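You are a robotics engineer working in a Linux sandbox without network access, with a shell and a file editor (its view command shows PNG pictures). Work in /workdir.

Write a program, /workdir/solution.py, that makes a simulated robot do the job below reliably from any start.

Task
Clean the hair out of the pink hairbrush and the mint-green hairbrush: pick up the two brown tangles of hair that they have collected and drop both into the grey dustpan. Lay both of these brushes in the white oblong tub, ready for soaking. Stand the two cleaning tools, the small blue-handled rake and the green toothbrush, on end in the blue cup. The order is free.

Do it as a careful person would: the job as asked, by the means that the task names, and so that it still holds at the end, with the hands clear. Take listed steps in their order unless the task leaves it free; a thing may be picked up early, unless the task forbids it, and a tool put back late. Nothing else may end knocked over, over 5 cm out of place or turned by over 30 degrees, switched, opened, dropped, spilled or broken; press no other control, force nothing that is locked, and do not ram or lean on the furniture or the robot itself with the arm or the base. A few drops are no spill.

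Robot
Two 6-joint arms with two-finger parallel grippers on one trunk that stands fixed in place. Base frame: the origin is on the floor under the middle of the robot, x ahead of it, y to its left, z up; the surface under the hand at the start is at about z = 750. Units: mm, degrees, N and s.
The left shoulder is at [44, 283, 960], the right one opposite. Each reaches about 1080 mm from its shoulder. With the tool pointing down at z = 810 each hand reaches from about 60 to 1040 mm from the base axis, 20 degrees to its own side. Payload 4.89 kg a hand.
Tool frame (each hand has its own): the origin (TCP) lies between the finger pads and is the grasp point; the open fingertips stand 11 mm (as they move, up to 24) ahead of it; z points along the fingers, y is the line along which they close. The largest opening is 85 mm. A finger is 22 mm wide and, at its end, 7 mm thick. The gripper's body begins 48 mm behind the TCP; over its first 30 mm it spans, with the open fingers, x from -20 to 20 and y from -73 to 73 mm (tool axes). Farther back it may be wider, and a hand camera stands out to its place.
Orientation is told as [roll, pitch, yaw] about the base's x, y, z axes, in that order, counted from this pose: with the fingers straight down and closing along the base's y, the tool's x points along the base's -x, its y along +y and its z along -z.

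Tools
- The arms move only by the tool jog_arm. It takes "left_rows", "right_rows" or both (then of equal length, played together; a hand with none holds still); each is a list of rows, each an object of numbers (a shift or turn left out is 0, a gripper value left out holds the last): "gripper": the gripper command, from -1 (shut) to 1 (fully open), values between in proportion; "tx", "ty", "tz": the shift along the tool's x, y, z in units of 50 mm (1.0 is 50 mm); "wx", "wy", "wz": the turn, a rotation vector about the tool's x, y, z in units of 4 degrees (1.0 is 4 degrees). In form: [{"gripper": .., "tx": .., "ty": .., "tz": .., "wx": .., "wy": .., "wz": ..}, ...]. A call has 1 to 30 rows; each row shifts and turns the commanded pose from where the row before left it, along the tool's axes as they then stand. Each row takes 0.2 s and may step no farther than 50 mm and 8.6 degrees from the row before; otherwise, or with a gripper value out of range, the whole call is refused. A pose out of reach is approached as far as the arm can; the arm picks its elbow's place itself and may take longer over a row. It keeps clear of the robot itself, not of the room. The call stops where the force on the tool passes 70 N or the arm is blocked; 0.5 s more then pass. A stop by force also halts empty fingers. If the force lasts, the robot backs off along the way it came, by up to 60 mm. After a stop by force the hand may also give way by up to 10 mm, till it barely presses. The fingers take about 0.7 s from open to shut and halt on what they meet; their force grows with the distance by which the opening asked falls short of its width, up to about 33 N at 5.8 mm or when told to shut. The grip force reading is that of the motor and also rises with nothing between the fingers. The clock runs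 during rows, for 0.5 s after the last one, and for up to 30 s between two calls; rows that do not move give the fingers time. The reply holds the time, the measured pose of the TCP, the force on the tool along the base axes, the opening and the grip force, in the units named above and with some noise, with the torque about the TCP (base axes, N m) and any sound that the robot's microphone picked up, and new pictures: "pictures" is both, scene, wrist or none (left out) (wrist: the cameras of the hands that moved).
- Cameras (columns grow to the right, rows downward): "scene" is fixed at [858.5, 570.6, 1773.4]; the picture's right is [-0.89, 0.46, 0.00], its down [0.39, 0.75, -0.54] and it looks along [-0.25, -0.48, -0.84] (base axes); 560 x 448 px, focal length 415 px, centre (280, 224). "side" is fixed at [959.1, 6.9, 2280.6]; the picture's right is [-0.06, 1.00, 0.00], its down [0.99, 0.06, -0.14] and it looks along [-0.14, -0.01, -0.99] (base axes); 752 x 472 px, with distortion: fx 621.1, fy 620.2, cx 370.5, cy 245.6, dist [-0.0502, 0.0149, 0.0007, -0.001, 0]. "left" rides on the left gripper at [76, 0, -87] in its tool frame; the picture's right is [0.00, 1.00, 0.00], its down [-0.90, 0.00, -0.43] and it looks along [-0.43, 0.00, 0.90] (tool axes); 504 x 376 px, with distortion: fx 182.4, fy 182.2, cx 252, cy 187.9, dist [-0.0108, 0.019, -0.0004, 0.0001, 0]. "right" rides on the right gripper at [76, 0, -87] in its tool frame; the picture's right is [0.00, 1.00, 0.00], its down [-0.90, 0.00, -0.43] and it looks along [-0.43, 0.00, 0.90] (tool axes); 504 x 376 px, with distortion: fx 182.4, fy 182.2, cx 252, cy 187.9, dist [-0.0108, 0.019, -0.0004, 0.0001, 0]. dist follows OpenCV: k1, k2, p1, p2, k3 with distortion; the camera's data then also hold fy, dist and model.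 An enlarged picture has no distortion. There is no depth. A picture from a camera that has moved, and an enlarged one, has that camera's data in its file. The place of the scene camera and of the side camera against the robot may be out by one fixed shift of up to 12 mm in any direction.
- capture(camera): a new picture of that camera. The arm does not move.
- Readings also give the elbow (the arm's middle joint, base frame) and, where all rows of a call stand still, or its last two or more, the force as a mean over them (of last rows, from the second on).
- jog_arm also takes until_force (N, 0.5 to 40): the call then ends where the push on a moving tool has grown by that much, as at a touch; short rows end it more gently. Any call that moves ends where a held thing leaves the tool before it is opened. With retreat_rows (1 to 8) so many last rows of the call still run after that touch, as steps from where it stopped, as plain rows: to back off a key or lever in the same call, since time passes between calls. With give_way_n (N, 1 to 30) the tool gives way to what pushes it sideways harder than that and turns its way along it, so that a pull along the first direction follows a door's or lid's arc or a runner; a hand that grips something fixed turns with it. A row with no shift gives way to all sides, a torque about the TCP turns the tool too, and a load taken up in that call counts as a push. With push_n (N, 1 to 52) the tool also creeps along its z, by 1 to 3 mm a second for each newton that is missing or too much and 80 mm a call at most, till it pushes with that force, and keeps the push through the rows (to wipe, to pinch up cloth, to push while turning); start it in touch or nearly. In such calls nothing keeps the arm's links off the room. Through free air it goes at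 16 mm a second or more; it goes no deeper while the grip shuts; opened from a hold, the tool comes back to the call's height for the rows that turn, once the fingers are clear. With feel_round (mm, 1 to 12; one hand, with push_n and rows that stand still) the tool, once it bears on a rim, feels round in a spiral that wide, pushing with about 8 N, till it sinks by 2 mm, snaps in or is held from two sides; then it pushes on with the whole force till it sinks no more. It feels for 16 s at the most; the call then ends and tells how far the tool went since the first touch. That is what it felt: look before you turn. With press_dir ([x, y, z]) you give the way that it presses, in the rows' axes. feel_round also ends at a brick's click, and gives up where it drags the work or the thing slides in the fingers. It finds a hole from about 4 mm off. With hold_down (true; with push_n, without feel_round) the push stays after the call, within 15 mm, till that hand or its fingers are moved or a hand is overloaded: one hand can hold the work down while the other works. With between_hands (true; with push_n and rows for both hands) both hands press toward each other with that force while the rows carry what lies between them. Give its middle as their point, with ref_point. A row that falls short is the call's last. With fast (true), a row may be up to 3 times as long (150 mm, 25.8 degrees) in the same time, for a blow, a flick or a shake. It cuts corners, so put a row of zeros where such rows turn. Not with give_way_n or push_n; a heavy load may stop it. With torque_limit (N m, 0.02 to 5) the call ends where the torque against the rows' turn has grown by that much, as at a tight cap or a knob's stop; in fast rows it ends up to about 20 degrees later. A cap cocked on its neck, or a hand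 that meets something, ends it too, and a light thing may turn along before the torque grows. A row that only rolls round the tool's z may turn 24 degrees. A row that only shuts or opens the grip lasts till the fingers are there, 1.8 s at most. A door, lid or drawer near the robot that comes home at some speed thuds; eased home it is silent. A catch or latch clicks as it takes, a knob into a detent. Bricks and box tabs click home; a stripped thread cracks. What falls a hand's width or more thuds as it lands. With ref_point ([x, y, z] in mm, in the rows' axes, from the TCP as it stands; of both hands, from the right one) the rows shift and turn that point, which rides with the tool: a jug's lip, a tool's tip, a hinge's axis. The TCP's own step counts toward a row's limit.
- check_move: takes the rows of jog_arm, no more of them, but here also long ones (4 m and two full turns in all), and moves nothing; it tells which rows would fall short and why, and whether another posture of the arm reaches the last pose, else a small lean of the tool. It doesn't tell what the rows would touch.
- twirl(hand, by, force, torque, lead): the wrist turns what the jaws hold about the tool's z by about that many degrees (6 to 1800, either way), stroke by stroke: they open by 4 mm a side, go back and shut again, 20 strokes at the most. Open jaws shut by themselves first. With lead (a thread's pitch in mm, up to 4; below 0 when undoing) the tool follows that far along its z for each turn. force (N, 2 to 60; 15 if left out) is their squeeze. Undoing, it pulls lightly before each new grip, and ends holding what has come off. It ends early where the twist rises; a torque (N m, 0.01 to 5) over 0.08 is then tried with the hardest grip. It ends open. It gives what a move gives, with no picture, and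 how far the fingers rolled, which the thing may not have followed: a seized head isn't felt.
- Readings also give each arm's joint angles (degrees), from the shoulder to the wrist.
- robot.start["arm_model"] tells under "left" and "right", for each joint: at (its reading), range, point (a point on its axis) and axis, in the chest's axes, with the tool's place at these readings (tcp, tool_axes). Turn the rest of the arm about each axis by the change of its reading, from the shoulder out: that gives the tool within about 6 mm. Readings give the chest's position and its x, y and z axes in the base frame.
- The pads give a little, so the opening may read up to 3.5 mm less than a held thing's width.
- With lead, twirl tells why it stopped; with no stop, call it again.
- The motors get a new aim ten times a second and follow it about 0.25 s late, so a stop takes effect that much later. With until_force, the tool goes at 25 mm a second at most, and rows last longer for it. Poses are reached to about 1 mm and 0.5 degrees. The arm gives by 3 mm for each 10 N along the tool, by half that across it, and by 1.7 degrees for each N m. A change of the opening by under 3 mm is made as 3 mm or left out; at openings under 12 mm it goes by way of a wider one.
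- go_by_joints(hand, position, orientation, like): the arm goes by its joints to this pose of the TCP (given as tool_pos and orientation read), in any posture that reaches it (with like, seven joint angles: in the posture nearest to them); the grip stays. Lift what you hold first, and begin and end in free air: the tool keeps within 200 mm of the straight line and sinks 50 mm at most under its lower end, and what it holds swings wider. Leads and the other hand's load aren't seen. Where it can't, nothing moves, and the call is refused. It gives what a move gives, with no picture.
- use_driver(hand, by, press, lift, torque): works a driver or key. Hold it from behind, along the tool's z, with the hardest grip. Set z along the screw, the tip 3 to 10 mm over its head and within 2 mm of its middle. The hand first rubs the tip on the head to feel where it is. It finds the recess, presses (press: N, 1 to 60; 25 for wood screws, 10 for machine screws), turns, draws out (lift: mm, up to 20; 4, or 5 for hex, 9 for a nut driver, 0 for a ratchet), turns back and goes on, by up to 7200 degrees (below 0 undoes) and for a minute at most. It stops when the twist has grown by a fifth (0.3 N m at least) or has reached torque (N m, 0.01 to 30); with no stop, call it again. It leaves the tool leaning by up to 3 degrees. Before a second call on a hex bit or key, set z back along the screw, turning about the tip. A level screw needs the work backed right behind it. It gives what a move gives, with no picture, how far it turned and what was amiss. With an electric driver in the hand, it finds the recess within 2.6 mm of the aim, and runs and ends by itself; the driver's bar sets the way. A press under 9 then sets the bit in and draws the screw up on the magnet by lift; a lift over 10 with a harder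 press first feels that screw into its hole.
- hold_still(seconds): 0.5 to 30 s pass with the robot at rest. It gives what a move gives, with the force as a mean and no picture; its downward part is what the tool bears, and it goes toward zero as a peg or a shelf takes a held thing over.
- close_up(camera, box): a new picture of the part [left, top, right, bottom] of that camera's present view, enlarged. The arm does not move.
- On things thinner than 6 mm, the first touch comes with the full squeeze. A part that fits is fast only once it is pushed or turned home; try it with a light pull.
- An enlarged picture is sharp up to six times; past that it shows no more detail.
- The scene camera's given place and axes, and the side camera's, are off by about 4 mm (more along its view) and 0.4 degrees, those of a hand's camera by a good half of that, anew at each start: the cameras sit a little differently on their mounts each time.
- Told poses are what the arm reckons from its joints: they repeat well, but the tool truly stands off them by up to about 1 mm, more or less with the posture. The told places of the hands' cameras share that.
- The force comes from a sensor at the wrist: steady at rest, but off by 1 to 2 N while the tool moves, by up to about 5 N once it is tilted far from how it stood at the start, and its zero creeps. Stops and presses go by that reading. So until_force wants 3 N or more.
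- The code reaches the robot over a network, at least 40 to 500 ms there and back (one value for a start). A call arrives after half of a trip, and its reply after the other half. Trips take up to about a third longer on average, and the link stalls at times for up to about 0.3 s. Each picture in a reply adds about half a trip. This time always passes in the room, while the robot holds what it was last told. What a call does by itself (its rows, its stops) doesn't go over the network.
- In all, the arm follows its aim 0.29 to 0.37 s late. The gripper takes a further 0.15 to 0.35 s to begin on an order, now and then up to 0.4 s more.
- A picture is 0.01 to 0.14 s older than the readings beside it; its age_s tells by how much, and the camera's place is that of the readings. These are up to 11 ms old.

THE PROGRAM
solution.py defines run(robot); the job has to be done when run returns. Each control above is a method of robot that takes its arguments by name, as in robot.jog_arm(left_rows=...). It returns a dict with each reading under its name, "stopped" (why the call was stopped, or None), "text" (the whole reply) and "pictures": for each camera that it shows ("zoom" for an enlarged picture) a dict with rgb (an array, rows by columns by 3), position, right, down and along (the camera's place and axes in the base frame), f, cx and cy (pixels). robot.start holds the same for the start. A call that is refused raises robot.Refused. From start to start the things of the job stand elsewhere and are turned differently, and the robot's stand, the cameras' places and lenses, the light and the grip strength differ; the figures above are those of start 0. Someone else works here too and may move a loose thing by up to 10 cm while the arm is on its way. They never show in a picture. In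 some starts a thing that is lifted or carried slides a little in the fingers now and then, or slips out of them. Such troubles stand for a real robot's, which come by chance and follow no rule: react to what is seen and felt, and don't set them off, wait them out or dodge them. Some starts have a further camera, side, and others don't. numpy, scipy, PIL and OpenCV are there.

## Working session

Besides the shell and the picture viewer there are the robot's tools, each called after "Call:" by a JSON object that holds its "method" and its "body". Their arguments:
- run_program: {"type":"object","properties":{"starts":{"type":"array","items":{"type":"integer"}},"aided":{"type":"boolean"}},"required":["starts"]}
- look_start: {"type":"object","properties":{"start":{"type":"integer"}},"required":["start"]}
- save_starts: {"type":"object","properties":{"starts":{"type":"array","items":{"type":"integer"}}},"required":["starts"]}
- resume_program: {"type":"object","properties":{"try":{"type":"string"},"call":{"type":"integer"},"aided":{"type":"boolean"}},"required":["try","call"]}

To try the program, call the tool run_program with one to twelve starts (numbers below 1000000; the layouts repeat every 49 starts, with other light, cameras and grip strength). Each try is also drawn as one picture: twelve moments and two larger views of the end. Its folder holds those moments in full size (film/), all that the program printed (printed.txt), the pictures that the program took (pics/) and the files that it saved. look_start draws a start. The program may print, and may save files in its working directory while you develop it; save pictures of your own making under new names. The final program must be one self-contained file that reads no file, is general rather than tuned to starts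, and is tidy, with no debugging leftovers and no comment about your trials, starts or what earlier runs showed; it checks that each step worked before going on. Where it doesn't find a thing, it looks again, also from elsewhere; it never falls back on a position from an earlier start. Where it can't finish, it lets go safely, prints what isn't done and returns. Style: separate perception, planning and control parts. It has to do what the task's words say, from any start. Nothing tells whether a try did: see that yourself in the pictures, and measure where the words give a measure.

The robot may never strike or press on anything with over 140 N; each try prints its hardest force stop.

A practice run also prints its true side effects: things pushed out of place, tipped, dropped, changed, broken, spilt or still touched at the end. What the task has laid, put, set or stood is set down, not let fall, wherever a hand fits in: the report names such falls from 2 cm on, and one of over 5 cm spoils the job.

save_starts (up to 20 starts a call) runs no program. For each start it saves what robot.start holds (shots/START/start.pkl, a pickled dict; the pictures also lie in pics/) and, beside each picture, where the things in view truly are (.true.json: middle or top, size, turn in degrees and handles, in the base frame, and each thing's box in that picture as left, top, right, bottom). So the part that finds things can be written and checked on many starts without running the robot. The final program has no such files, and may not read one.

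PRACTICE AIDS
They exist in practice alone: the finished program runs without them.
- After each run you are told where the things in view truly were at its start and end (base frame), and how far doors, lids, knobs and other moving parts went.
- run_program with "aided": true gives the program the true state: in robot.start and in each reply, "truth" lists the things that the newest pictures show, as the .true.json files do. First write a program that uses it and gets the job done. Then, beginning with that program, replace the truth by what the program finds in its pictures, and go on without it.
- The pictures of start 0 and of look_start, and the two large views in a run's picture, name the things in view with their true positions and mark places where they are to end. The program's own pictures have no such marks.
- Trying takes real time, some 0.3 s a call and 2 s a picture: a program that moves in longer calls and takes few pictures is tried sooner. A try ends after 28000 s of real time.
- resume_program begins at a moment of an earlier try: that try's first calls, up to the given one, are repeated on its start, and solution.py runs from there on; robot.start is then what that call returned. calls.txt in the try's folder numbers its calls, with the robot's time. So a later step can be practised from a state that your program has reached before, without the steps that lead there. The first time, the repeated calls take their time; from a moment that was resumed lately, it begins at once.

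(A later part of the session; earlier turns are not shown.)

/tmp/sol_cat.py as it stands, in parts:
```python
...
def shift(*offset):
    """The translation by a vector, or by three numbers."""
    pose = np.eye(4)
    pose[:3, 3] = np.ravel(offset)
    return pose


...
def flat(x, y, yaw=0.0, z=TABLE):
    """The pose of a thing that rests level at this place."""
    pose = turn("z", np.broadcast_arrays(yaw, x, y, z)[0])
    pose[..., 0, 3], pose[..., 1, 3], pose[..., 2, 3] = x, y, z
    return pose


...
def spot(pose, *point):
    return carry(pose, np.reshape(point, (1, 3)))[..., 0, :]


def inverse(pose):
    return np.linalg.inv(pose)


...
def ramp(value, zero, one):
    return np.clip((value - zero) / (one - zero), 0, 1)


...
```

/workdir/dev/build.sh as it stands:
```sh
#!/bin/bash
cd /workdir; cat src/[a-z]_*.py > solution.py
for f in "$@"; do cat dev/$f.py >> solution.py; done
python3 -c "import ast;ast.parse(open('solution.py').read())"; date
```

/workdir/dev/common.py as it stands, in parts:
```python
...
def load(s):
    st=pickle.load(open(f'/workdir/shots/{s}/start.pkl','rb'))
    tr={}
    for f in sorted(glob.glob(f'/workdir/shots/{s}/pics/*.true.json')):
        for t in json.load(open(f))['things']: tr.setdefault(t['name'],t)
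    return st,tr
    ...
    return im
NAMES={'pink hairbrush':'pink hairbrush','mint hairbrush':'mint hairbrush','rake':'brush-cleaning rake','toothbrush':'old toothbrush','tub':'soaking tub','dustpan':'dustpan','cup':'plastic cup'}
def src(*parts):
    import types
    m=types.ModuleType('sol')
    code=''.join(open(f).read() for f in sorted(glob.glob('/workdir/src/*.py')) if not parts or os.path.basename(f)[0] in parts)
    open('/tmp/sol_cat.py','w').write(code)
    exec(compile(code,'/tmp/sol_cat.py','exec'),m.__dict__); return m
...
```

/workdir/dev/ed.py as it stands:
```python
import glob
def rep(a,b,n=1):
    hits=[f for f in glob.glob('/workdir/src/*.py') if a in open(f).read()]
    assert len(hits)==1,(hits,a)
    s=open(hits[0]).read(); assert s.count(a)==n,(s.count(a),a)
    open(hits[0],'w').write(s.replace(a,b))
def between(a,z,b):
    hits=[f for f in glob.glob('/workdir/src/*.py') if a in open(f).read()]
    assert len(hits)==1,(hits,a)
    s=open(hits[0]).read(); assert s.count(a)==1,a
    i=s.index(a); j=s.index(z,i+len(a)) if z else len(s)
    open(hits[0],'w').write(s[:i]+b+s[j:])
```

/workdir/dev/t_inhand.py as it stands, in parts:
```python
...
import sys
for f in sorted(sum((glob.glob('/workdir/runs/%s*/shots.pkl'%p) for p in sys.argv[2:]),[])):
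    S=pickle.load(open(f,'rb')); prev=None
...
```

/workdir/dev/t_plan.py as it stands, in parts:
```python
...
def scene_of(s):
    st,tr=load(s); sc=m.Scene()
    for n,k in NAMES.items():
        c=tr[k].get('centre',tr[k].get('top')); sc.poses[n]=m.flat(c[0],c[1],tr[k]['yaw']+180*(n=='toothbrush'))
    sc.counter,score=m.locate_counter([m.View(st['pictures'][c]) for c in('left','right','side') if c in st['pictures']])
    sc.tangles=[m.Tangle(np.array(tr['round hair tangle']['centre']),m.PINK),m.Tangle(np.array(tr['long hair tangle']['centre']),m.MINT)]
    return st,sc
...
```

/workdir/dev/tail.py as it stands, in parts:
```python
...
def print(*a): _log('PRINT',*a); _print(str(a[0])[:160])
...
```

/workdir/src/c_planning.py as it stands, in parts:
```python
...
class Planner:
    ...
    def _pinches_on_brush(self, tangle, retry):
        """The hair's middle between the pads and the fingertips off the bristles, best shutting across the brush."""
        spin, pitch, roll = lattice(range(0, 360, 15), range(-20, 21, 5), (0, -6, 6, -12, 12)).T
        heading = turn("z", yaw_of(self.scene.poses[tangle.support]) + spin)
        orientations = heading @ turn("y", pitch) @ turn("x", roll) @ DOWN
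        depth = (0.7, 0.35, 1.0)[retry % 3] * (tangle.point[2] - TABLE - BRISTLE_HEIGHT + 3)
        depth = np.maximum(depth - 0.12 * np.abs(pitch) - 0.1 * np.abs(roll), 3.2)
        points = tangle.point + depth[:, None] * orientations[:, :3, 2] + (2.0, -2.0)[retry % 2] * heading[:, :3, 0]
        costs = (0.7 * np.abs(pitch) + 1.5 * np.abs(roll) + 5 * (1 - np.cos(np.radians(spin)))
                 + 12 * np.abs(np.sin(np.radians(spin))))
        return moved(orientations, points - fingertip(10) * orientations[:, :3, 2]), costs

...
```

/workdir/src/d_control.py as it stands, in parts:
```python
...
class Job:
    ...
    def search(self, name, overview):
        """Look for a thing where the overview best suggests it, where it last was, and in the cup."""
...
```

```bash
cd /workdir/dev; cat > t_pinch.py <<'E'
from common import *
import re,sys
m=src()
from scipy.spatial.transform import Rotation
out=[]
for f in sorted(glob.glob('../runs/019*/log.txt')+glob.glob('../runs/0[23]*/log.txt')):
    L=open(f).read().split('\n'); S=None
    for i,l in enumerate(L):
        g=re.search(r'jog (.) 1 pinch \[(.*?)\] \[(.*?)\] w (\S+) F \[(.*?)\]',l)
        if not g or 'pinch/feel' not in L[i-1]: continue
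        S=S or pickle.load(open(f.replace('log.txt','shots.pkl'),'rb'))
        k=int([x for x in L[:i] if ' shot ' in x][-1].split()[-1]); T={t['name']:t for p in S[:k+1] for t in p['truth'] or []}
        p0=eval(re.search(r'\[.*?\]',L[i-1]).group(0))
        t=m.shift(p0); t[:3,:3]=Rotation.from_euler('xyz',eval(g.group(3)),degrees=True).as_matrix(); t=t@m.DOWN
        if not T: continue
        h=np.array(T['round hair tangle']['centre'])
        if np.linalg.norm(h-m.spot(t,0,0,24))>20 or h[2]<775: continue
        b=T['pink hairbrush']; B=m.flat(*b['centre'][:2],b['yaw']); d=m.inverse(B)@t
        nxt=[x for x in L[i+1:i+25] if 'PRINT' in x or 'drop_in_dustpan/feel' in x]
        res=nxt[0].split('PRINT')[1][14:] if nxt and 'PRINT' in nxt[0] else ''
        out.append((round(np.degrees(np.arcsin(d[0,2]))),round(np.degrees(np.arcsin(d[1,2]))),'spin',round(np.degrees(np.arcsin(d[0,1]))),'tip',m.spot(d,0,0,24.5).round(1).tolist(),'hair',m.spot(m.inverse(t),h).round(1).tolist(),'w',g.group(4),'F',g.group(5).split(',')[2],f.split('/')[2],res))
for o in sorted(out):
    if abs(o[0])>2 or abs(o[1])>2 or o[-1]: print(*o)
print(len(out))
E
python t_pinch.py
```

```text
-23 0 spin -26 tip [88.6, 4.2, 27.6] hair [-1.2, -3.9, 19.5] w 1.3 F  5.5 028_start312 
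-23 0 spin -26 tip [89.8, 5.4, 27.3] hair [0.5, -3.4, 19.9] w 1.3 F  5.3 027_start312 
-23 0 spin -26 tip [92.5, 1.7, 28.2] hair [0.4, -0.1, 21.6] w 0.7 F  2.1 025_start165 
-23 1 spin -25 tip [89.9, 0.2, 27.1] hair [-1.8, 1.3, 19.9] w 1.0 F  2.7 024_start165 
-23 1 spin -25 tip [90.2, 2.0, 26.3] hair [-0.4, -0.0, 19.2] w 1.2 F  3.3 028_start263 
-23 1 spin -24 tip [89.6, 1.6, 27.2] hair [-1.6, -1.0, 19.5] w 1.2 F  4.1 026_start263 
-22 -7 spin 10 tip [88.1, 1.9, 27.5] hair [-2.0, -0.2, 20.0] w 1.3 F  2.6 028_start371 
-22 -7 spin 10 tip [89.0, 0.0, 27.5] hair [-1.6, 1.0, 19.9] w 1.4 F  3.7 022_start77 
-22 -7 spin 10 tip [89.8, -0.2, 31.0] hair [-2.0, 1.8, 23.4] w 0.0 F  2.2 021_start77 it stayed behind
-22 -7 spin 11 tip [88.4, 3.2, 26.9] hair [-3.0, -1.2, 19.1] w 2.1 F  5.8 023_start175 
-21 -1 spin 13 tip [93.7, 1.1, 30.6] hair [0.5, 0.2, 24.2] w 0.8 F  1.9 020_start67 
-20 -1 spin -2 tip [88.8, 1.8, 26.0] hair [-1.8, -0.0, 18.5] w 16.8 F  4.1 029_start421 the fingers met more than hair
-20 1 spin 2 tip [91.6, -0.2, 26.9] hair [0.5, 1.5, 20.3] w 8.3 F  2.9 024_start167 the fingers met more than hair
-20 1 spin 2 tip [92.2, -1.4, 26.5] hair [1.2, 2.8, 20.1] w 16.3 F  2.4 023_start167 the fingers met more than hair
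-20 1 spin 2 tip [93.4, -1.0, 29.2] hair [1.0, 2.7, 22.9] w 0.8 F  1.7 019_start25 
-20 1 spin 2 tip [95.1, -1.6, 29.6] hair [3.3, 3.5, 24.2] w 0.7 F  0.4 021_start70 
-20 6 spin 2 tip [89.3, 4.0, 26.2] hair [-1.9, -1.2, 18.6] w 1.7 F  6.0 029_start411 
-20 12 spin 4 tip [90.2, 0.3, 27.3] hair [-1.5, 1.7, 20.2] w 1.1 F  6.9 022_start113 
-19 -5 spin -14 tip [93.4, -1.1, 29.7] hair [0.3, 4.1, 23.2] w 0.7 F  2.0 021_start69 
-19 5 spin 14 tip [88.6, 1.7, 27.6] hair [-1.9, 1.1, 20.2] w 0.8 F  4.4 025_start166 
-19 5 spin 14 tip [89.0, 1.2, 29.3] hair [-2.0, 1.5, 21.9] w 1.2 F  2.4 019_start19 
-19 5 spin 14 tip [89.6, 1.5, 27.0] hair [-0.7, 1.1, 20.0] w 0.8 F  4.5 024_start166 
-19 5 spin 14 tip [89.7, -0.2, 26.5] hair [-0.0, 2.7, 19.7] w 1.1 F  3.8 028_start362 
-19 5 spin 15 tip [89.1, -0.9, 26.5] hair [-0.6, 3.0, 19.5] w 1.4 F  5.3 024_start173 
-19 5 spin 15 tip [89.3, 0.0, 26.8] hair [-0.8, 2.0, 19.7] w 1.6 F  5.2 028_start369 
-19 12 spin 5 tip [88.8, 1.3, 27.2] hair [-2.8, 2.0, 19.7] w 2.9 F  3.6 025_start211 
-19 13 spin 6 tip [89.8, 1.8, 27.6] hair [-2.0, 1.4, 20.3] w 1.6 F  5.1 029_start407 
-17 10 spin -32 tip [88.6, 1.0, 28.5] hair [1.4, -2.9, 21.3] w 0.8 F  2.1 019_start15 
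-17 10 spin -32 tip [89.0, 0.0, 26.2] hair [-0.1, -3.6, 19.4] w 1.2 F  4.6 027_start309 
-16 -16 spin -18 tip [91.0, 1.3, 30.5] hair [-0.9, 0.1, 23.6] w 0.0 F  0.9 019_start5 it stayed behind
-16 -16 spin -17 tip [91.4, 1.4, 26.4] hair [-0.0, -1.0, 19.7] w 0.7 F  1.5 022_start103 
-16 -16 spin -17 tip [91.5, 0.7, 27.1] hair [0.6, 0.2, 20.4] w 1.9 F  2.3 029_start397 
-15 -3 spin -12 tip [91.5, -0.8, 26.9] hair [-0.5, 1.9, 20.2] w 4.3 F  3.9 022_start69 
-15 -3 spin -12 tip [92.0, -1.6, 27.4] hair [-0.3, 2.7, 20.7] w 1.6 F  5.1 027_start314 
-15 0 spin -1 tip [87.8, 1.7, 26.5] hair [-3.4, 0.2, 19.0] w 1.6 F  4.6 026_start274 
-15 0 spin -1 tip [89.1, 5.2, 28.6] hair [-2.3, -3.2, 21.4] w 0.7 F  0.4 019_start13 
-15 0 spin -1 tip [89.8, 2.5, 29.3] hair [-3.2, -0.7, 21.9] w 1.3 F  0.9 019_start29 
-15 0 spin 1 tip [90.6, -1.0, 26.9] hair [-0.4, 3.1, 20.2] w 1.7 F  2.9 027_start315 
-15 1 spin 2 tip [89.5, 3.8, 27.8] hair [-1.8, -1.7, 20.7] w 1.1 F  2.1 024_start160 
-15 1 spin 2 tip [90.1, 2.6, 26.7] hair [-0.9, -0.5, 19.8] w 1.2 F  3.1 022_start111 
-15 1 spin 2 tip [92.6, -2.5, 27.4] hair [1.5, 4.5, 21.2] w 1.2 F  3.0 024_start168 
-15 1 spin 2 tip [93.3, -1.0, 27.6] hair [2.1, 3.0, 21.6] w 0.9 F  0.7 026_start266 
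-11 -20 spin -31 tip [90.1, 1.2, 26.9] hair [-0.5, -1.3, 20.1] w 0.7 F  3.7 023_start152 
-5 -19 spin 74 tip [89.4, 0.2, 27.1] hair [0.9, 2.0, 20.0] w 0.8 F  1.5 026_start262 
-5 -19 spin 74 tip [90.7, 1.6, 27.3] hair [-0.4, 2.1, 20.7] w 0.8 F  2.0 024_start164 
-5 -19 spin 75 tip [90.9, 0.6, 29.9] hair [1.1, 0.7, 22.9] w 1.6 F  0.6 020_start66 
-5 0 spin 0 tip [92.0, 3.7, 26.9] hair [-0.6, -2.3, 20.3] w 1.2 F  1.3 029_start269 
-5 0 spin 0 tip [92.2, 1.1, 27.3] hair [-0.1, -0.6, 20.8] w 1.2 F  0.6 026_start269 
-5 0 spin 0 tip [94.3, 2.4, 27.0] hair [1.6, -1.0, 20.6] w 2.7 F  2.0 021_start73 
-5 0 spin 1 tip [93.2, 1.7, 28.0] hair [1.7, 0.3, 21.6] w 0.8 F  0.3 019_start31 
-5 0 spin 1 tip [93.2, 1.8, 27.5] hair [0.5, -0.4, 21.0] w 0.9 F  0.3 020_start65 
-5 0 spin 1 tip [94.3, 0.5, 26.6] hair [2.6, 0.9, 20.3] w 0.8 F  0.0 024_start163 
0 -23 spin -61 tip [93.5, 3.1, 31.0] hair [1.9, -0.1, 25.2] w 0.0 F  0.7 021_start82 
5 0 spin 1 tip [92.8, 4.4, 27.3] hair [-0.5, -2.4, 20.8] w 2.4 F  2.7 029_start426 
5 10 spin -32 tip [92.0, 3.0, 27.0] hair [-0.2, -1.5, 20.3] w 2.0 F  6.3 028_start344 
7 7 spin -47 tip [93.8, 0.8, 27.5] hair [0.0, 1.1, 20.9] w 1.3 F  3.0 019_start1 
7 7 spin -46 tip [94.1, 4.1, 27.3] hair [2.2, -2.0, 20.3] w 1.6 F  5.1 022_start99 
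14 4 spin -15 tip [90.8, 3.1, 27.3] hair [-2.9, -0.7, 21.5] w 1.6 F  3.4 029_start401 
14 14 spin -46 tip [90.7, 0.2, 29.1] hair [-3.0, 0.0, 23.6] w 1.1 F  4.3 020_start58 
14 14 spin -46 tip [91.2, 1.7, 26.2] hair [-3.6, -0.4, 20.7] w 3.9 F  8.0 023_start156 
14 14 spin -46 tip [92.6, -1.0, 27.6] hair [-4.0, 2.5, 22.3] w 1.2 F  5.8 026_start254 
15 0 spin 1 tip [93.6, 1.9, 26.2] hair [0.2, 1.1, 19.5] w 17.3 F  2.7 029_start424 the fingers met more than hair
15 4 spin -14 tip [93.8, 2.3, 29.1] hair [0.2, 0.0, 22.5] w 1.4 F  3.2 021_start81 
15 13 spin -45 tip [93.1, -0.5, 27.3] hair [-3.5, 2.5, 21.8] w 1.2 F  6.3 027_start254 
17 10 spin -30 tip [91.4, -0.6, 26.1] hair [-3.6, 1.6, 20.6] w 3.0 F  5.5 025_start204 
17 10 spin -30 tip [93.5, 0.2, 27.3] hair [-1.2, 2.0, 21.0] w 1.9 F  5.4 027_start302 
18 -10 spin 44 tip [94.2, -1.8, 28.2] hair [1.9, 1.1, 20.9] w 1.2 F  5.5 023_start158 
19 5 spin -15 tip [94.3, -1.1, 26.7] hair [-0.1, 2.5, 19.9] w 1.6 F  6.7 022_start106 
19 5 spin -14 tip [92.6, 2.6, 29.8] hair [-0.1, -0.7, 23.2] w 1.3 F  2.1 019_start8 
112
```

```bash
cd /workdir/dev; python - <<'E'
from ed import *
rep('''0.1 * np.abs(roll), 3.2)''','''0.1 * np.abs(roll), 3.2 - ramp(np.abs(pitch), 5, 15))''')
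E
python lint.py; python t_plan.py h 29 32 20 18 28 5; cd ..; mkdir -p bak/v030; cp src/*.py bak/v030/; dev/build.sh tail
```

```text
unused []
unknown set()
unused in update {'goal'}
long [] lines 1896
29 pink  746 -191 l t15 c17 hold r t30 c56 | mint  964  -38 l t23 c63 hold r t40 c86 2s
32 pink  972 -124 r t20 c16 hold l t55 c58 | mint  863  -18 l t10 c15 hold None 4s
20 pink  828 -121 l t15 c21 hold r t20 c33 | mint  590 -116 l t5 c8 hold r t40 c34 4s
18 pink  793 -269 l t21 c46 hold r t30 c61 | mint  839   66 l t0 c16 hold r t50 c86 2s
28 pink  829 -234 l t21 c44 hold r t30 c72 | mint  887   19 l t10 c15 hold r t40 c56 2s
5 pink  851 -209 l t23 c48 hold r t20 c58 | mint  788    3 r t5 c7 hold l t40 c31 1s
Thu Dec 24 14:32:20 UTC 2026
```

Call:
{"method": "run_program", "body": {"starts": [421,424,461,459,469,446,460,456,450,449,454,462], "aided": true}}

```text
start 421: the program ran to its end; ended at 359 s after 152 calls; force stops 0; side effects: none; picture: runs/030_start421/film.png
truly, at the start (base frame, mm): round hair tangle middle [746.0, -191.0, 781.0]; dustpan middle [447.0, -280.0, 782.0], turned -179.0 degrees; long hair tangle middle [963.0, -39.0, 794.0]; pink hairbrush middle [838.0, -181.0, 764.0], turned -175.0 degrees; soaking tub top [763.0, 313.0, 753.0], turned -64.0 degrees; mint hairbrush middle [932.0, -47.0, 764.0], turned 26.0 degrees; brush-cleaning rake middle [373.0, 338.0, 757.0], turned 95.0 degrees; plastic cup middle [715.0, -420.0, 800.0], turned 134.0 degrees; old toothbrush middle [568.0, -4.0, 758.0], turned 69.0 degrees; soaking tub middle [763.0, 313.0, 787.0], turned -64.0 degrees
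truly, at the end (base frame, mm): round hair tangle middle [408.0, -332.0, 759.0]; dustpan middle [447.0, -280.0, 782.0], turned -179.0 degrees; long hair tangle middle [382.0, -223.0, 759.0]; pink hairbrush middle [731.0, 296.0, 768.0], turned -65.0 degrees; soaking tub top [763.0, 313.0, 753.0], turned -64.0 degrees; mint hairbrush middle [800.0, 329.0, 768.0], turned -61.0 degrees; brush-cleaning rake middle [727.0, -422.0, 812.0], turned 173.0 degrees; plastic cup middle [715.0, -420.0, 800.0], turned 134.0 degrees; old toothbrush middle [724.0, -424.0, 845.0], turned -12.0 degrees
truly, parts that move: hair dryer switch slides from 0 (shut) to 24 (open) mm: -0 at the start, -0 to -0 on the way, -0 at the end; centre table drawer slides from 0 (shut) to 344 (open) mm: 0 at the start, 0 to 0 on the way, 0 at the end; top left table drawer slides from 0 (shut) to 344 (open) mm: 0 at the start, 0 to 0 on the way, 0 at the end
The job is done.

start 424: the program ran to its end; ended at 436 s after 190 calls; force stops 0; side effects: none; picture: runs/030_start424/film.png
truly, at the start (base frame, mm): round hair tangle middle [972.0, -124.0, 781.0]; dustpan middle [533.0, -167.0, 782.0], turned 88.0 degrees; long hair tangle middle [863.0, -19.0, 794.0]; pink hairbrush middle [879.0, -118.0, 764.0], turned -5.0 degrees; soaking tub top [917.0, 167.0, 753.0], turned 166.0 degrees; mint hairbrush middle [894.0, -21.0, 764.0], turned -174.0 degrees; brush-cleaning rake middle [663.0, 327.0, 757.0], turned 44.0 degrees; plastic cup middle [883.0, -219.0, 800.0], turned 51.0 degrees; old toothbrush middle [472.0, 307.0, 758.0], turned 158.0 degrees
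truly, at the end (base frame, mm): round hair tangle middle [573.0, -127.0, 759.0]; dustpan middle [533.0, -167.0, 782.0], turned 88.0 degrees; long hair tangle middle [477.0, -113.0, 760.0]; pink hairbrush middle [909.0, 135.0, 768.0], turned -12.0 degrees; soaking tub top [917.0, 167.0, 753.0], turned 166.0 degrees; mint hairbrush middle [925.0, 203.0, 768.0], turned -12.0 degrees; brush-cleaning rake middle [892.0, -223.0, 811.0], turned 155.0 degrees; plastic cup middle [883.0, -219.0, 800.0], turned 51.0 degrees; old toothbrush middle [889.0, -224.0, 844.0], turned -30.0 degrees
truly, parts that move: top right table drawer slides from 0 (shut) to 344 (open) mm: 0 at the start, 0 to 0 on the way, 0 at the end
The job is done.

start 461: the program ran to its end; ended at 427 s after 177 calls; force stops 0; side effects: none; picture: runs/030_start461/film.png
truly, at the start (base frame, mm): round hair tangle middle [828.0, -121.0, 781.0]; dustpan middle [413.0, -176.0, 782.0], turned -92.0 degrees; long hair tangle middle [590.0, -115.0, 794.0]; pink hairbrush middle [839.0, -213.0, 764.0], turned 96.0 degrees; soaking tub top [639.0, 321.0, 753.0], turned 105.0 degrees; mint hairbrush middle [586.0, -146.0, 764.0], turned 94.0 degrees; brush-cleaning rake middle [430.0, 279.0, 757.0], turned 176.0 degrees; plastic cup middle [707.0, -398.0, 800.0], turned 140.0 degrees; old toothbrush middle [308.0, 313.0, 758.0], turned 75.0 degrees; soaking tub middle [639.0, 321.0, 787.0], turned 105.0 degrees
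truly, at the end (base frame, mm): round hair tangle middle [368.0, -222.0, 762.0]; dustpan middle [413.0, -176.0, 782.0], turned -92.0 degrees; long hair tangle middle [470.0, -217.0, 759.0]; pink hairbrush middle [679.0, 331.0, 768.0], turned 105.0 degrees; soaking tub top [639.0, 321.0, 753.0], turned 105.0 degrees; mint hairbrush middle [595.0, 311.0, 768.0], turned -75.0 degrees; brush-cleaning rake middle [715.0, -403.0, 811.0], turned 144.0 degrees; plastic cup middle [707.0, -398.0, 800.0], turned 140.0 degrees; old toothbrush middle [711.0, -406.0, 844.0], turned -42.0 degrees; sponge middle [550.0, 650.0, 766.0]
truly, parts that move: spray bottle trigger turns from 0 (shut) to 20 (open) degrees: -0 at the start, -0 to -0 on the way, -0 at the end
The job is done.

start 459: the program ran to its end; ended at 474 s after 204 calls; force stops 0; side effects: none; picture: runs/030_start459/film.png
truly, at the start (base frame, mm): round hair tangle middle [793.0, -269.0, 781.0]; dustpan middle [614.0, -253.0, 782.0], turned 92.0 degrees; long hair tangle middle [838.0, 67.0, 794.0]; pink hairbrush middle [859.0, -333.0, 764.0], turned 135.0 degrees; soaking tub top [937.0, 230.0, 753.0], turned -177.0 degrees; mint hairbrush middle [868.0, 55.0, 764.0], turned 170.0 degrees; brush-cleaning rake middle [596.0, 334.0, 757.0], turned -44.0 degrees; plastic cup middle [1118.0, -319.0, 800.0], turned 80.0 degrees; old toothbrush middle [500.0, 156.0, 758.0], turned -89.0 degrees
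truly, at the end (base frame, mm): round hair tangle middle [656.0, -207.0, 759.0]; dustpan middle [614.0, -253.0, 782.0], turned 92.0 degrees; long hair tangle middle [567.0, -216.0, 759.0]; pink hairbrush middle [935.0, 267.0, 768.0], turned 2.0 degrees; soaking tub top [937.0, 230.0, 753.0], turned -177.0 degrees; mint hairbrush middle [939.0, 196.0, 768.0], turned -177.0 degrees; brush-cleaning rake middle [1128.0, -321.0, 811.0], turned 173.0 degrees; plastic cup middle [1118.0, -319.0, 800.0], turned 80.0 degrees; old toothbrush middle [1128.0, -301.0, 841.0], turned 29.0 degrees
truly, parts that move: top right table drawer slides from 0 (shut) to 344 (open) mm: 0 at the start, 0 to 0 on the way, 0 at the end; centre table drawer slides from 0 (shut) to 344 (open) mm: 0 at the start, 0 to 0 on the way, 0 at the end
The job is done.

start 469: the program ran to its end; ended at 392 s after 171 calls; force stops 0; side effects: none; picture: runs/030_start469/film.png
truly, at the start (base frame, mm): round hair tangle middle [829.0, -234.0, 781.0]; dustpan middle [430.0, -62.0, 782.0], turned -90.0 degrees; long hair tangle middle [886.0, 20.0, 794.0]; pink hairbrush middle [888.0, -305.0, 764.0], turned 129.0 degrees; soaking tub top [579.0, 349.0, 753.0], turned 16.0 degrees; mint hairbrush middle [899.0, -10.0, 764.0], turned 123.0 degrees; brush-cleaning rake middle [333.0, 287.0, 757.0], turned -52.0 degrees; plastic cup middle [571.0, -331.0, 800.0], turned -98.0 degrees; old toothbrush middle [330.0, 145.0, 758.0], turned 0.0 degrees; soaking tub middle [579.0, 349.0, 787.0], turned 16.0 degrees
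truly, at the end (base frame, mm): round hair tangle middle [486.0, -108.0, 759.0]; dustpan middle [430.0, -62.0, 782.0], turned -90.0 degrees; long hair tangle middle [389.0, -89.0, 759.0]; pink hairbrush middle [587.0, 320.0, 768.0], turned -163.0 degrees; soaking tub top [579.0, 349.0, 753.0], turned 16.0 degrees; mint hairbrush middle [569.0, 381.0, 768.0], turned 17.0 degrees; brush-cleaning rake middle [579.0, -338.0, 811.0], turned 137.0 degrees; plastic cup middle [571.0, -331.0, 800.0], turned -98.0 degrees; old toothbrush middle [564.0, -352.0, 842.0], turned -73.0 degrees
truly, parts that move: top right table drawer slides from 0 (shut) to 344 (open) mm: 0 at the start, 0 to 0 on the way, 0 at the end; middle right table drawer slides from 0 (shut) to 344 (open) mm: 0 at the start, 0 to 0 on the way, 0 at the end; centre table drawer slides from 0 (shut) to 344 (open) mm: 0 at the start, 0 to 0 on the way, 0 at the end
The job is done.

start 446: the program ran to its end; ended at 352 s after 166 calls; force stops 0; side effects: none; picture: runs/030_start446/film.png
truly, at the start (base frame, mm): round hair tangle middle [851.0, -209.0, 781.0]; dustpan middle [370.0, -288.0, 782.0], turned -62.0 degrees; long hair tangle middle [788.0, 3.0, 794.0]; pink hairbrush middle [848.0, -301.0, 764.0], turned 87.0 degrees; soaking tub top [540.0, 295.0, 753.0], turned -95.0 degrees; mint hairbrush middle [784.0, 35.0, 764.0], turned -73.0 degrees; brush-cleaning rake middle [319.0, -14.0, 757.0], turned -16.0 degrees; plastic cup middle [649.0, -323.0, 800.0], turned -9.0 degrees; old toothbrush middle [276.0, 212.0, 758.0], turned 8.0 degrees; soaking tub middle [540.0, 295.0, 787.0], turned -95.0 degrees
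truly, at the end (base frame, mm): round hair tangle middle [357.0, -353.0, 760.0]; dustpan middle [370.0, -288.0, 782.0], turned -62.0 degrees; long hair tangle middle [439.0, -295.0, 759.0]; pink hairbrush middle [513.0, 298.0, 768.0], turned 86.0 degrees; soaking tub top [540.0, 295.0, 753.0], turned -95.0 degrees; mint hairbrush middle [576.0, 290.0, 768.0], turned 84.0 degrees; brush-cleaning rake middle [662.0, -322.0, 812.0], turned -172.0 degrees; plastic cup middle [649.0, -323.0, 800.0], turned -9.0 degrees; old toothbrush middle [661.0, -339.0, 840.0], turned -26.0 degrees; sponge middle [550.0, 650.0, 766.0]
truly, parts that move: centre table drawer slides from 0 (shut) to 344 (open) mm: 0 at the start, 0 to 0 on the way, 0 at the end; top right table drawer slides from 0 (shut) to 344 (open) mm: 0 at the start, 0 to 0 on the way, 0 at the end; middle right table drawer slides from 0 (shut) to 344 (open) mm: 0 at the start, 0 to 0 on the way, 0 at the end; top left table drawer slides from 0 (shut) to 344 (open) mm: 0 at the start, 0 to 0 on the way, 0 at the end
The job is done.

start 460: the program ran to its end; ended at 392 s after 168 calls; force stops 0; side effects: none; picture: runs/030_start460/film.png
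truly, at the start (base frame, mm): round hair tangle middle [808.0, -234.0, 781.0]; dustpan middle [543.0, -104.0, 782.0], turned 101.0 degrees; long hair tangle middle [858.0, 87.0, 794.0]; pink hairbrush middle [899.0, -248.0, 764.0], turned 170.0 degrees; soaking tub top [938.0, 405.0, 753.0], turned 46.0 degrees; mint hairbrush middle [885.0, 72.0, 764.0], turned 162.0 degrees; brush-cleaning rake middle [558.0, 410.0, 757.0], turned 101.0 degrees; plastic cup middle [1071.0, -243.0, 800.0], turned 85.0 degrees; old toothbrush middle [480.0, 195.0, 758.0], turned 0.0 degrees
truly, at the end (base frame, mm): round hair tangle middle [501.0, -75.0, 759.0]; dustpan middle [543.0, -104.0, 782.0], turned 101.0 degrees; long hair tangle middle [567.0, -51.0, 759.0]; pink hairbrush middle [920.0, 423.0, 768.0], turned 48.0 degrees; soaking tub top [938.0, 405.0, 753.0], turned 46.0 degrees; mint hairbrush middle [967.0, 377.0, 768.0], turned -132.0 degrees; brush-cleaning rake middle [1084.0, -241.0, 812.0], turned -171.0 degrees; plastic cup middle [1071.0, -243.0, 800.0], turned 85.0 degrees; old toothbrush middle [1081.0, -248.0, 846.0], turned -2.0 degrees
truly, parts that move: top right table drawer slides from 0 (shut) to 344 (open) mm: 0 at the start, 0 to 0 on the way, 0 at the end
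The job is done.

start 456: the program ran to its end; ended at 462 s after 216 calls; force stops 0; side effects: none; picture: runs/030_start456/film.png
truly, at the start (base frame, mm): round hair tangle middle [865.0, -175.0, 781.0]; dustpan middle [626.0, -112.0, 782.0], turned 84.0 degrees; long hair tangle middle [990.0, 64.0, 794.0]; pink hairbrush middle [957.0, -168.0, 764.0], turned -177.0 degrees; soaking tub top [787.0, 444.0, 753.0], turned -15.0 degrees; mint hairbrush middle [966.0, 42.0, 764.0], turned 53.0 degrees; brush-cleaning rake middle [505.0, 371.0, 757.0], turned 82.0 degrees; plastic cup middle [1066.0, -308.0, 800.0], turned 37.0 degrees; old toothbrush middle [685.0, 216.0, 758.0], turned 90.0 degrees; soaking tub middle [787.0, 444.0, 787.0], turned -15.0 degrees
truly, at the end (base frame, mm): round hair tangle middle [595.0, -65.0, 759.0]; dustpan middle [626.0, -112.0, 782.0], turned 84.0 degrees; long hair tangle middle [682.0, -70.0, 759.0]; pink hairbrush middle [796.0, 484.0, 768.0], turned -14.0 degrees; soaking tub top [787.0, 444.0, 753.0], turned -15.0 degrees; mint hairbrush middle [778.0, 409.0, 768.0], turned -13.0 degrees; brush-cleaning rake middle [1076.0, -308.0, 811.0], turned 178.0 degrees; plastic cup middle [1066.0, -308.0, 800.0], turned 37.0 degrees; old toothbrush middle [1074.0, -312.0, 844.0], turned -3.0 degrees
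truly, parts that move: top right table drawer slides from 0 (shut) to 344 (open) mm: 0 at the start, 0 to 0 on the way, 0 at the end; middle right table drawer slides from 0 (shut) to 344 (open) mm: 0 at the start, 0 to 0 on the way, 0 at the end; centre table drawer slides from 0 (shut) to 344 (open) mm: 0 at the start, 0 to 0 on the way, 0 at the end; top left table drawer slides from 0 (shut) to 344 (open) mm: 0 at the start, 0 to 0 on the way, 0 at the end; hair dryer switch slides from 0 (shut) to 24 (open) mm: -0 at the start, -0 to -0 on the way, -0 at the end
The job is done.

start 450: the program ran to its end; ended at 431 s after 190 calls; force stops 0; side effects: none; picture: runs/030_start450/film.png
truly, at the start (base frame, mm): round hair tangle middle [919.0, -112.0, 781.0]; dustpan middle [580.0, -12.0, 782.0], turned -90.0 degrees; long hair tangle middle [1044.0, 138.0, 794.0]; pink hairbrush middle [840.0, -161.0, 764.0], turned 30.0 degrees; soaking tub top [755.0, 318.0, 753.0], turned -1.0 degrees; mint hairbrush middle [1023.0, 114.0, 764.0], turned 60.0 degrees; brush-cleaning rake middle [521.0, 318.0, 757.0], turned -92.0 degrees; plastic cup middle [824.0, -313.0, 800.0], turned 161.0 degrees; old toothbrush middle [444.0, 267.0, 758.0], turned -90.0 degrees; soaking tub middle [755.0, 318.0, 787.0], turned -1.0 degrees
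truly, at the end (base frame, mm): round hair tangle middle [612.0, -26.0, 759.0]; dustpan middle [661.0, 18.0, 782.0], turned -90.0 degrees; long hair tangle middle [714.0, -23.0, 759.0]; pink hairbrush middle [756.0, 290.0, 768.0], turned -1.0 degrees; soaking tub top [755.0, 318.0, 753.0], turned -1.0 degrees; mint hairbrush middle [756.0, 355.0, 768.0], turned 0.0 degrees; brush-cleaning rake middle [833.0, -322.0, 812.0], turned 137.0 degrees; plastic cup middle [824.0, -313.0, 800.0], turned 161.0 degrees; old toothbrush middle [844.0, -308.0, 841.0], turned -17.0 degrees
truly, parts that move: top right table drawer slides from 0 (shut) to 344 (open) mm: 0 at the start, 0 to 0 on the way, 0 at the end; middle right table drawer slides from 0 (shut) to 344 (open) mm: 0 at the start, 0 to 0 on the way, 0 at the end; centre table drawer slides from 0 (shut) to 344 (open) mm: 0 at the start, 0 to 0 on the way, 0 at the end
toothbrush: it is not in the fingers
The job is done.

start 449: the program ran to its end; ended at 397 s after 180 calls; force stops 0; side effects: none; picture: runs/030_start449/film.png
truly, at the start (base frame, mm): round hair tangle middle [1106.0, -97.0, 781.0]; dustpan middle [603.0, -127.0, 782.0], turned -120.0 degrees; long hair tangle middle [1062.0, 120.0, 794.0]; pink hairbrush middle [1016.0, -118.0, 764.0], turned 12.0 degrees; soaking tub top [781.0, 282.0, 753.0], turned 82.0 degrees; mint hairbrush middle [1060.0, 89.0, 764.0], turned 96.0 degrees; brush-cleaning rake middle [572.0, 171.0, 757.0], turned 147.0 degrees; plastic cup middle [975.0, -314.0, 800.0], turned -174.0 degrees; old toothbrush middle [543.0, 300.0, 758.0], turned -37.0 degrees
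truly, at the end (base frame, mm): round hair tangle middle [542.0, -141.0, 759.0]; dustpan middle [603.0, -127.0, 782.0], turned -120.0 degrees; long hair tangle middle [615.0, -180.0, 758.0]; pink hairbrush middle [747.0, 286.0, 768.0], turned 83.0 degrees; soaking tub top [781.0, 282.0, 753.0], turned 82.0 degrees; mint hairbrush middle [818.0, 278.0, 768.0], turned 79.0 degrees; brush-cleaning rake middle [985.0, -315.0, 811.0], turned -180.0 degrees; plastic cup middle [975.0, -314.0, 800.0], turned -174.0 degrees; old toothbrush middle [983.0, -316.0, 844.0], turned 2.0 degrees
truly, parts that move: top right table drawer slides from 0 (shut) to 344 (open) mm: 0 at the start, 0 to 0 on the way, 0 at the end; middle right table drawer slides from 0 (shut) to 344 (open) mm: 0 at the start, 0 to 0 on the way, 0 at the end; centre table drawer slides from 0 (shut) to 344 (open) mm: 0 at the start, 0 to 0 on the way, 0 at the end
The job is done.

start 454: the program ran to its end; ended at 361 s after 170 calls; force stops 0; side effects: none; picture: runs/030_start454/film.png
truly, at the start (base frame, mm): round hair tangle middle [794.0, -132.0, 781.0]; dustpan middle [575.0, -130.0, 782.0], turned -75.0 degrees; long hair tangle middle [967.0, 22.0, 794.0]; pink hairbrush middle [886.0, -138.0, 764.0], turned 175.0 degrees; soaking tub top [927.0, 347.0, 753.0], turned 65.0 degrees; mint hairbrush middle [998.0, 24.0, 764.0], turned -166.0 degrees; brush-cleaning rake middle [509.0, 291.0, 757.0], turned 134.0 degrees; plastic cup middle [946.0, -240.0, 800.0], turned 177.0 degrees; old toothbrush middle [667.0, 165.0, 758.0], turned 22.0 degrees
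truly, at the end (base frame, mm): round hair tangle middle [549.0, -181.0, 759.0]; dustpan middle [575.0, -130.0, 782.0], turned -75.0 degrees; long hair tangle middle [626.0, -151.0, 759.0]; pink hairbrush middle [915.0, 354.0, 768.0], turned -115.0 degrees; soaking tub top [927.0, 347.0, 753.0], turned 65.0 degrees; mint hairbrush middle [965.0, 329.0, 768.0], turned -115.0 degrees; brush-cleaning rake middle [957.0, -241.0, 812.0], turned 176.0 degrees; plastic cup middle [946.0, -240.0, 800.0], turned 177.0 degrees; old toothbrush middle [957.0, -222.0, 841.0], turned 24.0 degrees
The job is done.

start 462: the program ran to its end; ended at 354 s after 179 calls; force stops 0; side effects: none; picture: runs/030_start462/film.png
truly, at the start (base frame, mm): round hair tangle middle [683.0, -275.0, 781.0]; dustpan middle [418.0, -238.0, 782.0], turned 98.0 degrees; long hair tangle middle [664.0, 145.0, 794.0]; pink hairbrush middle [677.0, -367.0, 764.0], turned 85.0 degrees; soaking tub top [742.0, 264.0, 753.0], turned -1.0 degrees; mint hairbrush middle [696.0, 138.0, 764.0], turned 178.0 degrees; brush-cleaning rake middle [526.0, 264.0, 757.0], turned 139.0 degrees; plastic cup middle [906.0, -218.0, 800.0], turned -7.0 degrees; old toothbrush middle [335.0, 267.0, 758.0], turned 0.0 degrees; soaking tub middle [742.0, 264.0, 787.0], turned -1.0 degrees; lilac hairbrush middle [656.0, 610.0, 764.0], turned 3.0 degrees
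truly, at the end (base frame, mm): round hair tangle middle [364.0, -202.0, 761.0]; dustpan middle [418.0, -238.0, 782.0], turned 98.0 degrees; long hair tangle middle [441.0, -188.0, 759.0]; pink hairbrush middle [743.0, 306.0, 768.0], turned 0.0 degrees; soaking tub top [742.0, 264.0, 753.0], turned -1.0 degrees; mint hairbrush middle [740.0, 230.0, 768.0], turned 1.0 degrees; brush-cleaning rake middle [919.0, -217.0, 812.0], turned -180.0 degrees; plastic cup middle [906.0, -218.0, 800.0], turned -7.0 degrees; old toothbrush middle [916.0, -218.0, 846.0], turned 7.0 degrees
truly, parts that move: centre table drawer slides from 0 (shut) to 344 (open) mm: 0 at the start, 0 to 0 on the way, 0 at the end; top right table drawer slides from 0 (shut) to 344 (open) mm: 0 at the start, 0 to 0 on the way, 0 at the end
The job is done.
```

```bash
cd /workdir && cat dev/build.sh && wc -l src/* solution.py && grep -n "dustpan" runs/030_start450/log.txt | cut -c1-220 | head -30
```

```text
#!/bin/bash
cd /workdir; cat src/[a-z]_*.py > solution.py
for f in "$@"; do cat dev/$f.py >> solution.py; done
python3 -c "import ast;ast.parse(open('solution.py').read())"; date
   162 src/a_head.py
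   569 src/b_perception.py
   620 src/c_planning.py
   545 src/d_control.py
  1972 solution.py
  3868 total
11:   9.8   35       locate dustpan [582.  -9. 750.] -90 score 0.97 err -3.4 1.7 0.0
21:  31.9   81       TRUTH dustpan ([661.0, 18.0, 782.0], -90.0, 0)
37:  58.7  258 #25 jog l 21 drop_in_dustpan/home_in/park [401.6, 639.6, 1172.7] [0, 0, 0] w 85.2 F [0.7, -0.3, 0.5] 
38:  63.8  287 #26 jog r 9 drop_in_dustpan/home_in [536.0, -52.9, 937.4] [0, 0, 30] w 0.9 F [0.0, -0.1, 0.4] 
39:  66.5  292 #27 capture right drop_in_dustpan/home_in shot 9
41:  66.5  293       locate dustpan [661.  22. 750.] -90 score 1.25 err -3.9 0.2 0.0
42:  66.5  310 #28 jog r 2 drop_in_dustpan/home_in [616.7, -23.0, 937.2] [0, 1, 30] w 0.9 F [-0.1, 0.0, 0.1] 
43:  69.1  316 #29 capture right drop_in_dustpan/home_in shot 10
45:  69.1  318       locate dustpan [662.  21. 750.] -90 score 1.14 err -3.5 1.1 0.0
46:  69.1  340 #30 jog r 4 drop_in_dustpan/home_in/hover [618.0, -23.1, 866.5] [0, 0, 30] w 0.9 F [0.2, 0.2, 0.6] 
47:  72.1  344 #31 capture right drop_in_dustpan/home_in shot 11
49:  72.1  384 #32 jog r 15 drop_in_dustpan/feel [616.4, -24.3, 797.6] [0, 0, 30] w 0.9 F [0.1, 0.2, 0.8] 
50:  77.2  399 #33 jog r 1 drop_in_dustpan [616.4, -24.3, 797.8] [0, 0, 30] w 54.2 F [0.1, -0.1, 0.7] 
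51:  79.1  406 #34 jog r 10 drop_in_dustpan/withdraw [617.4, -23.2, 938.0] [0, 0, 30] w 54.2 F [0.1, 0.0, -0.6] 
52:  82.0  409 #35 capture right drop_in_dustpan shot 12
54:  82.0  409       tangles [([616, -26, 760], 'dustpan')] true [[612, -26, 759], [1044, 138, 794]]
88: 141.5  649 #63 jog r 19 drop_in_dustpan/home_in/park [402.1, -639.6, 1174.1] [0, 0, 0] w 85.2 F [0.3, 0.1, 0.3] 
89: 146.2  660 #64 jog l 6 drop_in_dustpan/home_in [706.4, -23.7, 937.1] [0, 0, -30] w 0.9 F [0.3, -0.1, -0.3] 
90: 148.3  663 #65 capture left drop_in_dustpan/home_in shot 21
92: 148.3  664       locate dustpan [661.  20. 750.] -90 score 1.01 err -2.4 -0.2 0.2
93: 148.3  676 #66 jog l 4 drop_in_dustpan/home_in/hover [706.5, -24.9, 867.2] [0, 0, -30] w 0.9 F [0.3, -0.3, 0.5] 
94: 151.3  679 #67 capture left drop_in_dustpan/home_in shot 22
96: 151.3  703 #68 jog l 15 drop_in_dustpan/feel [706.7, -25.2, 798.3] [0, 0, -30] w 0.9 F [0.0, -0.2, 0.2] 
97: 156.4  709 #69 jog l 1 drop_in_dustpan [706.7, -25.2, 798.3] [0, 0, -30] w 53.9 F [0.0, -0.3, 0.2] 
98: 158.1  716 #70 jog l 10 drop_in_dustpan/withdraw [705.6, -24.7, 937.4] [0, 0, -30] w 53.9 F [0.4, -0.4, -0.8] 
99: 161.0  719 #71 capture left drop_in_dustpan shot 23
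101: 161.0  719       tangles [([715, -25, 760], 'dustpan')] true [[612, -26, 759], [714, -23, 759]]
202: 314.3  963       locate dustpan [662.  22. 750.] -90 score 0.95 err -4.5 1.3 -0.4
208: 314.3  973       tangles [([617, -27, 760], 'dustpan'), ([715, -23, 760], 'dustpan')] true [[612, -26, 759], [714, -23, 759]]
263: 409.7 1110       locate dustpan [662.  22. 750.] -90 score 0.95 err -3.6 1.3 -0.2
```

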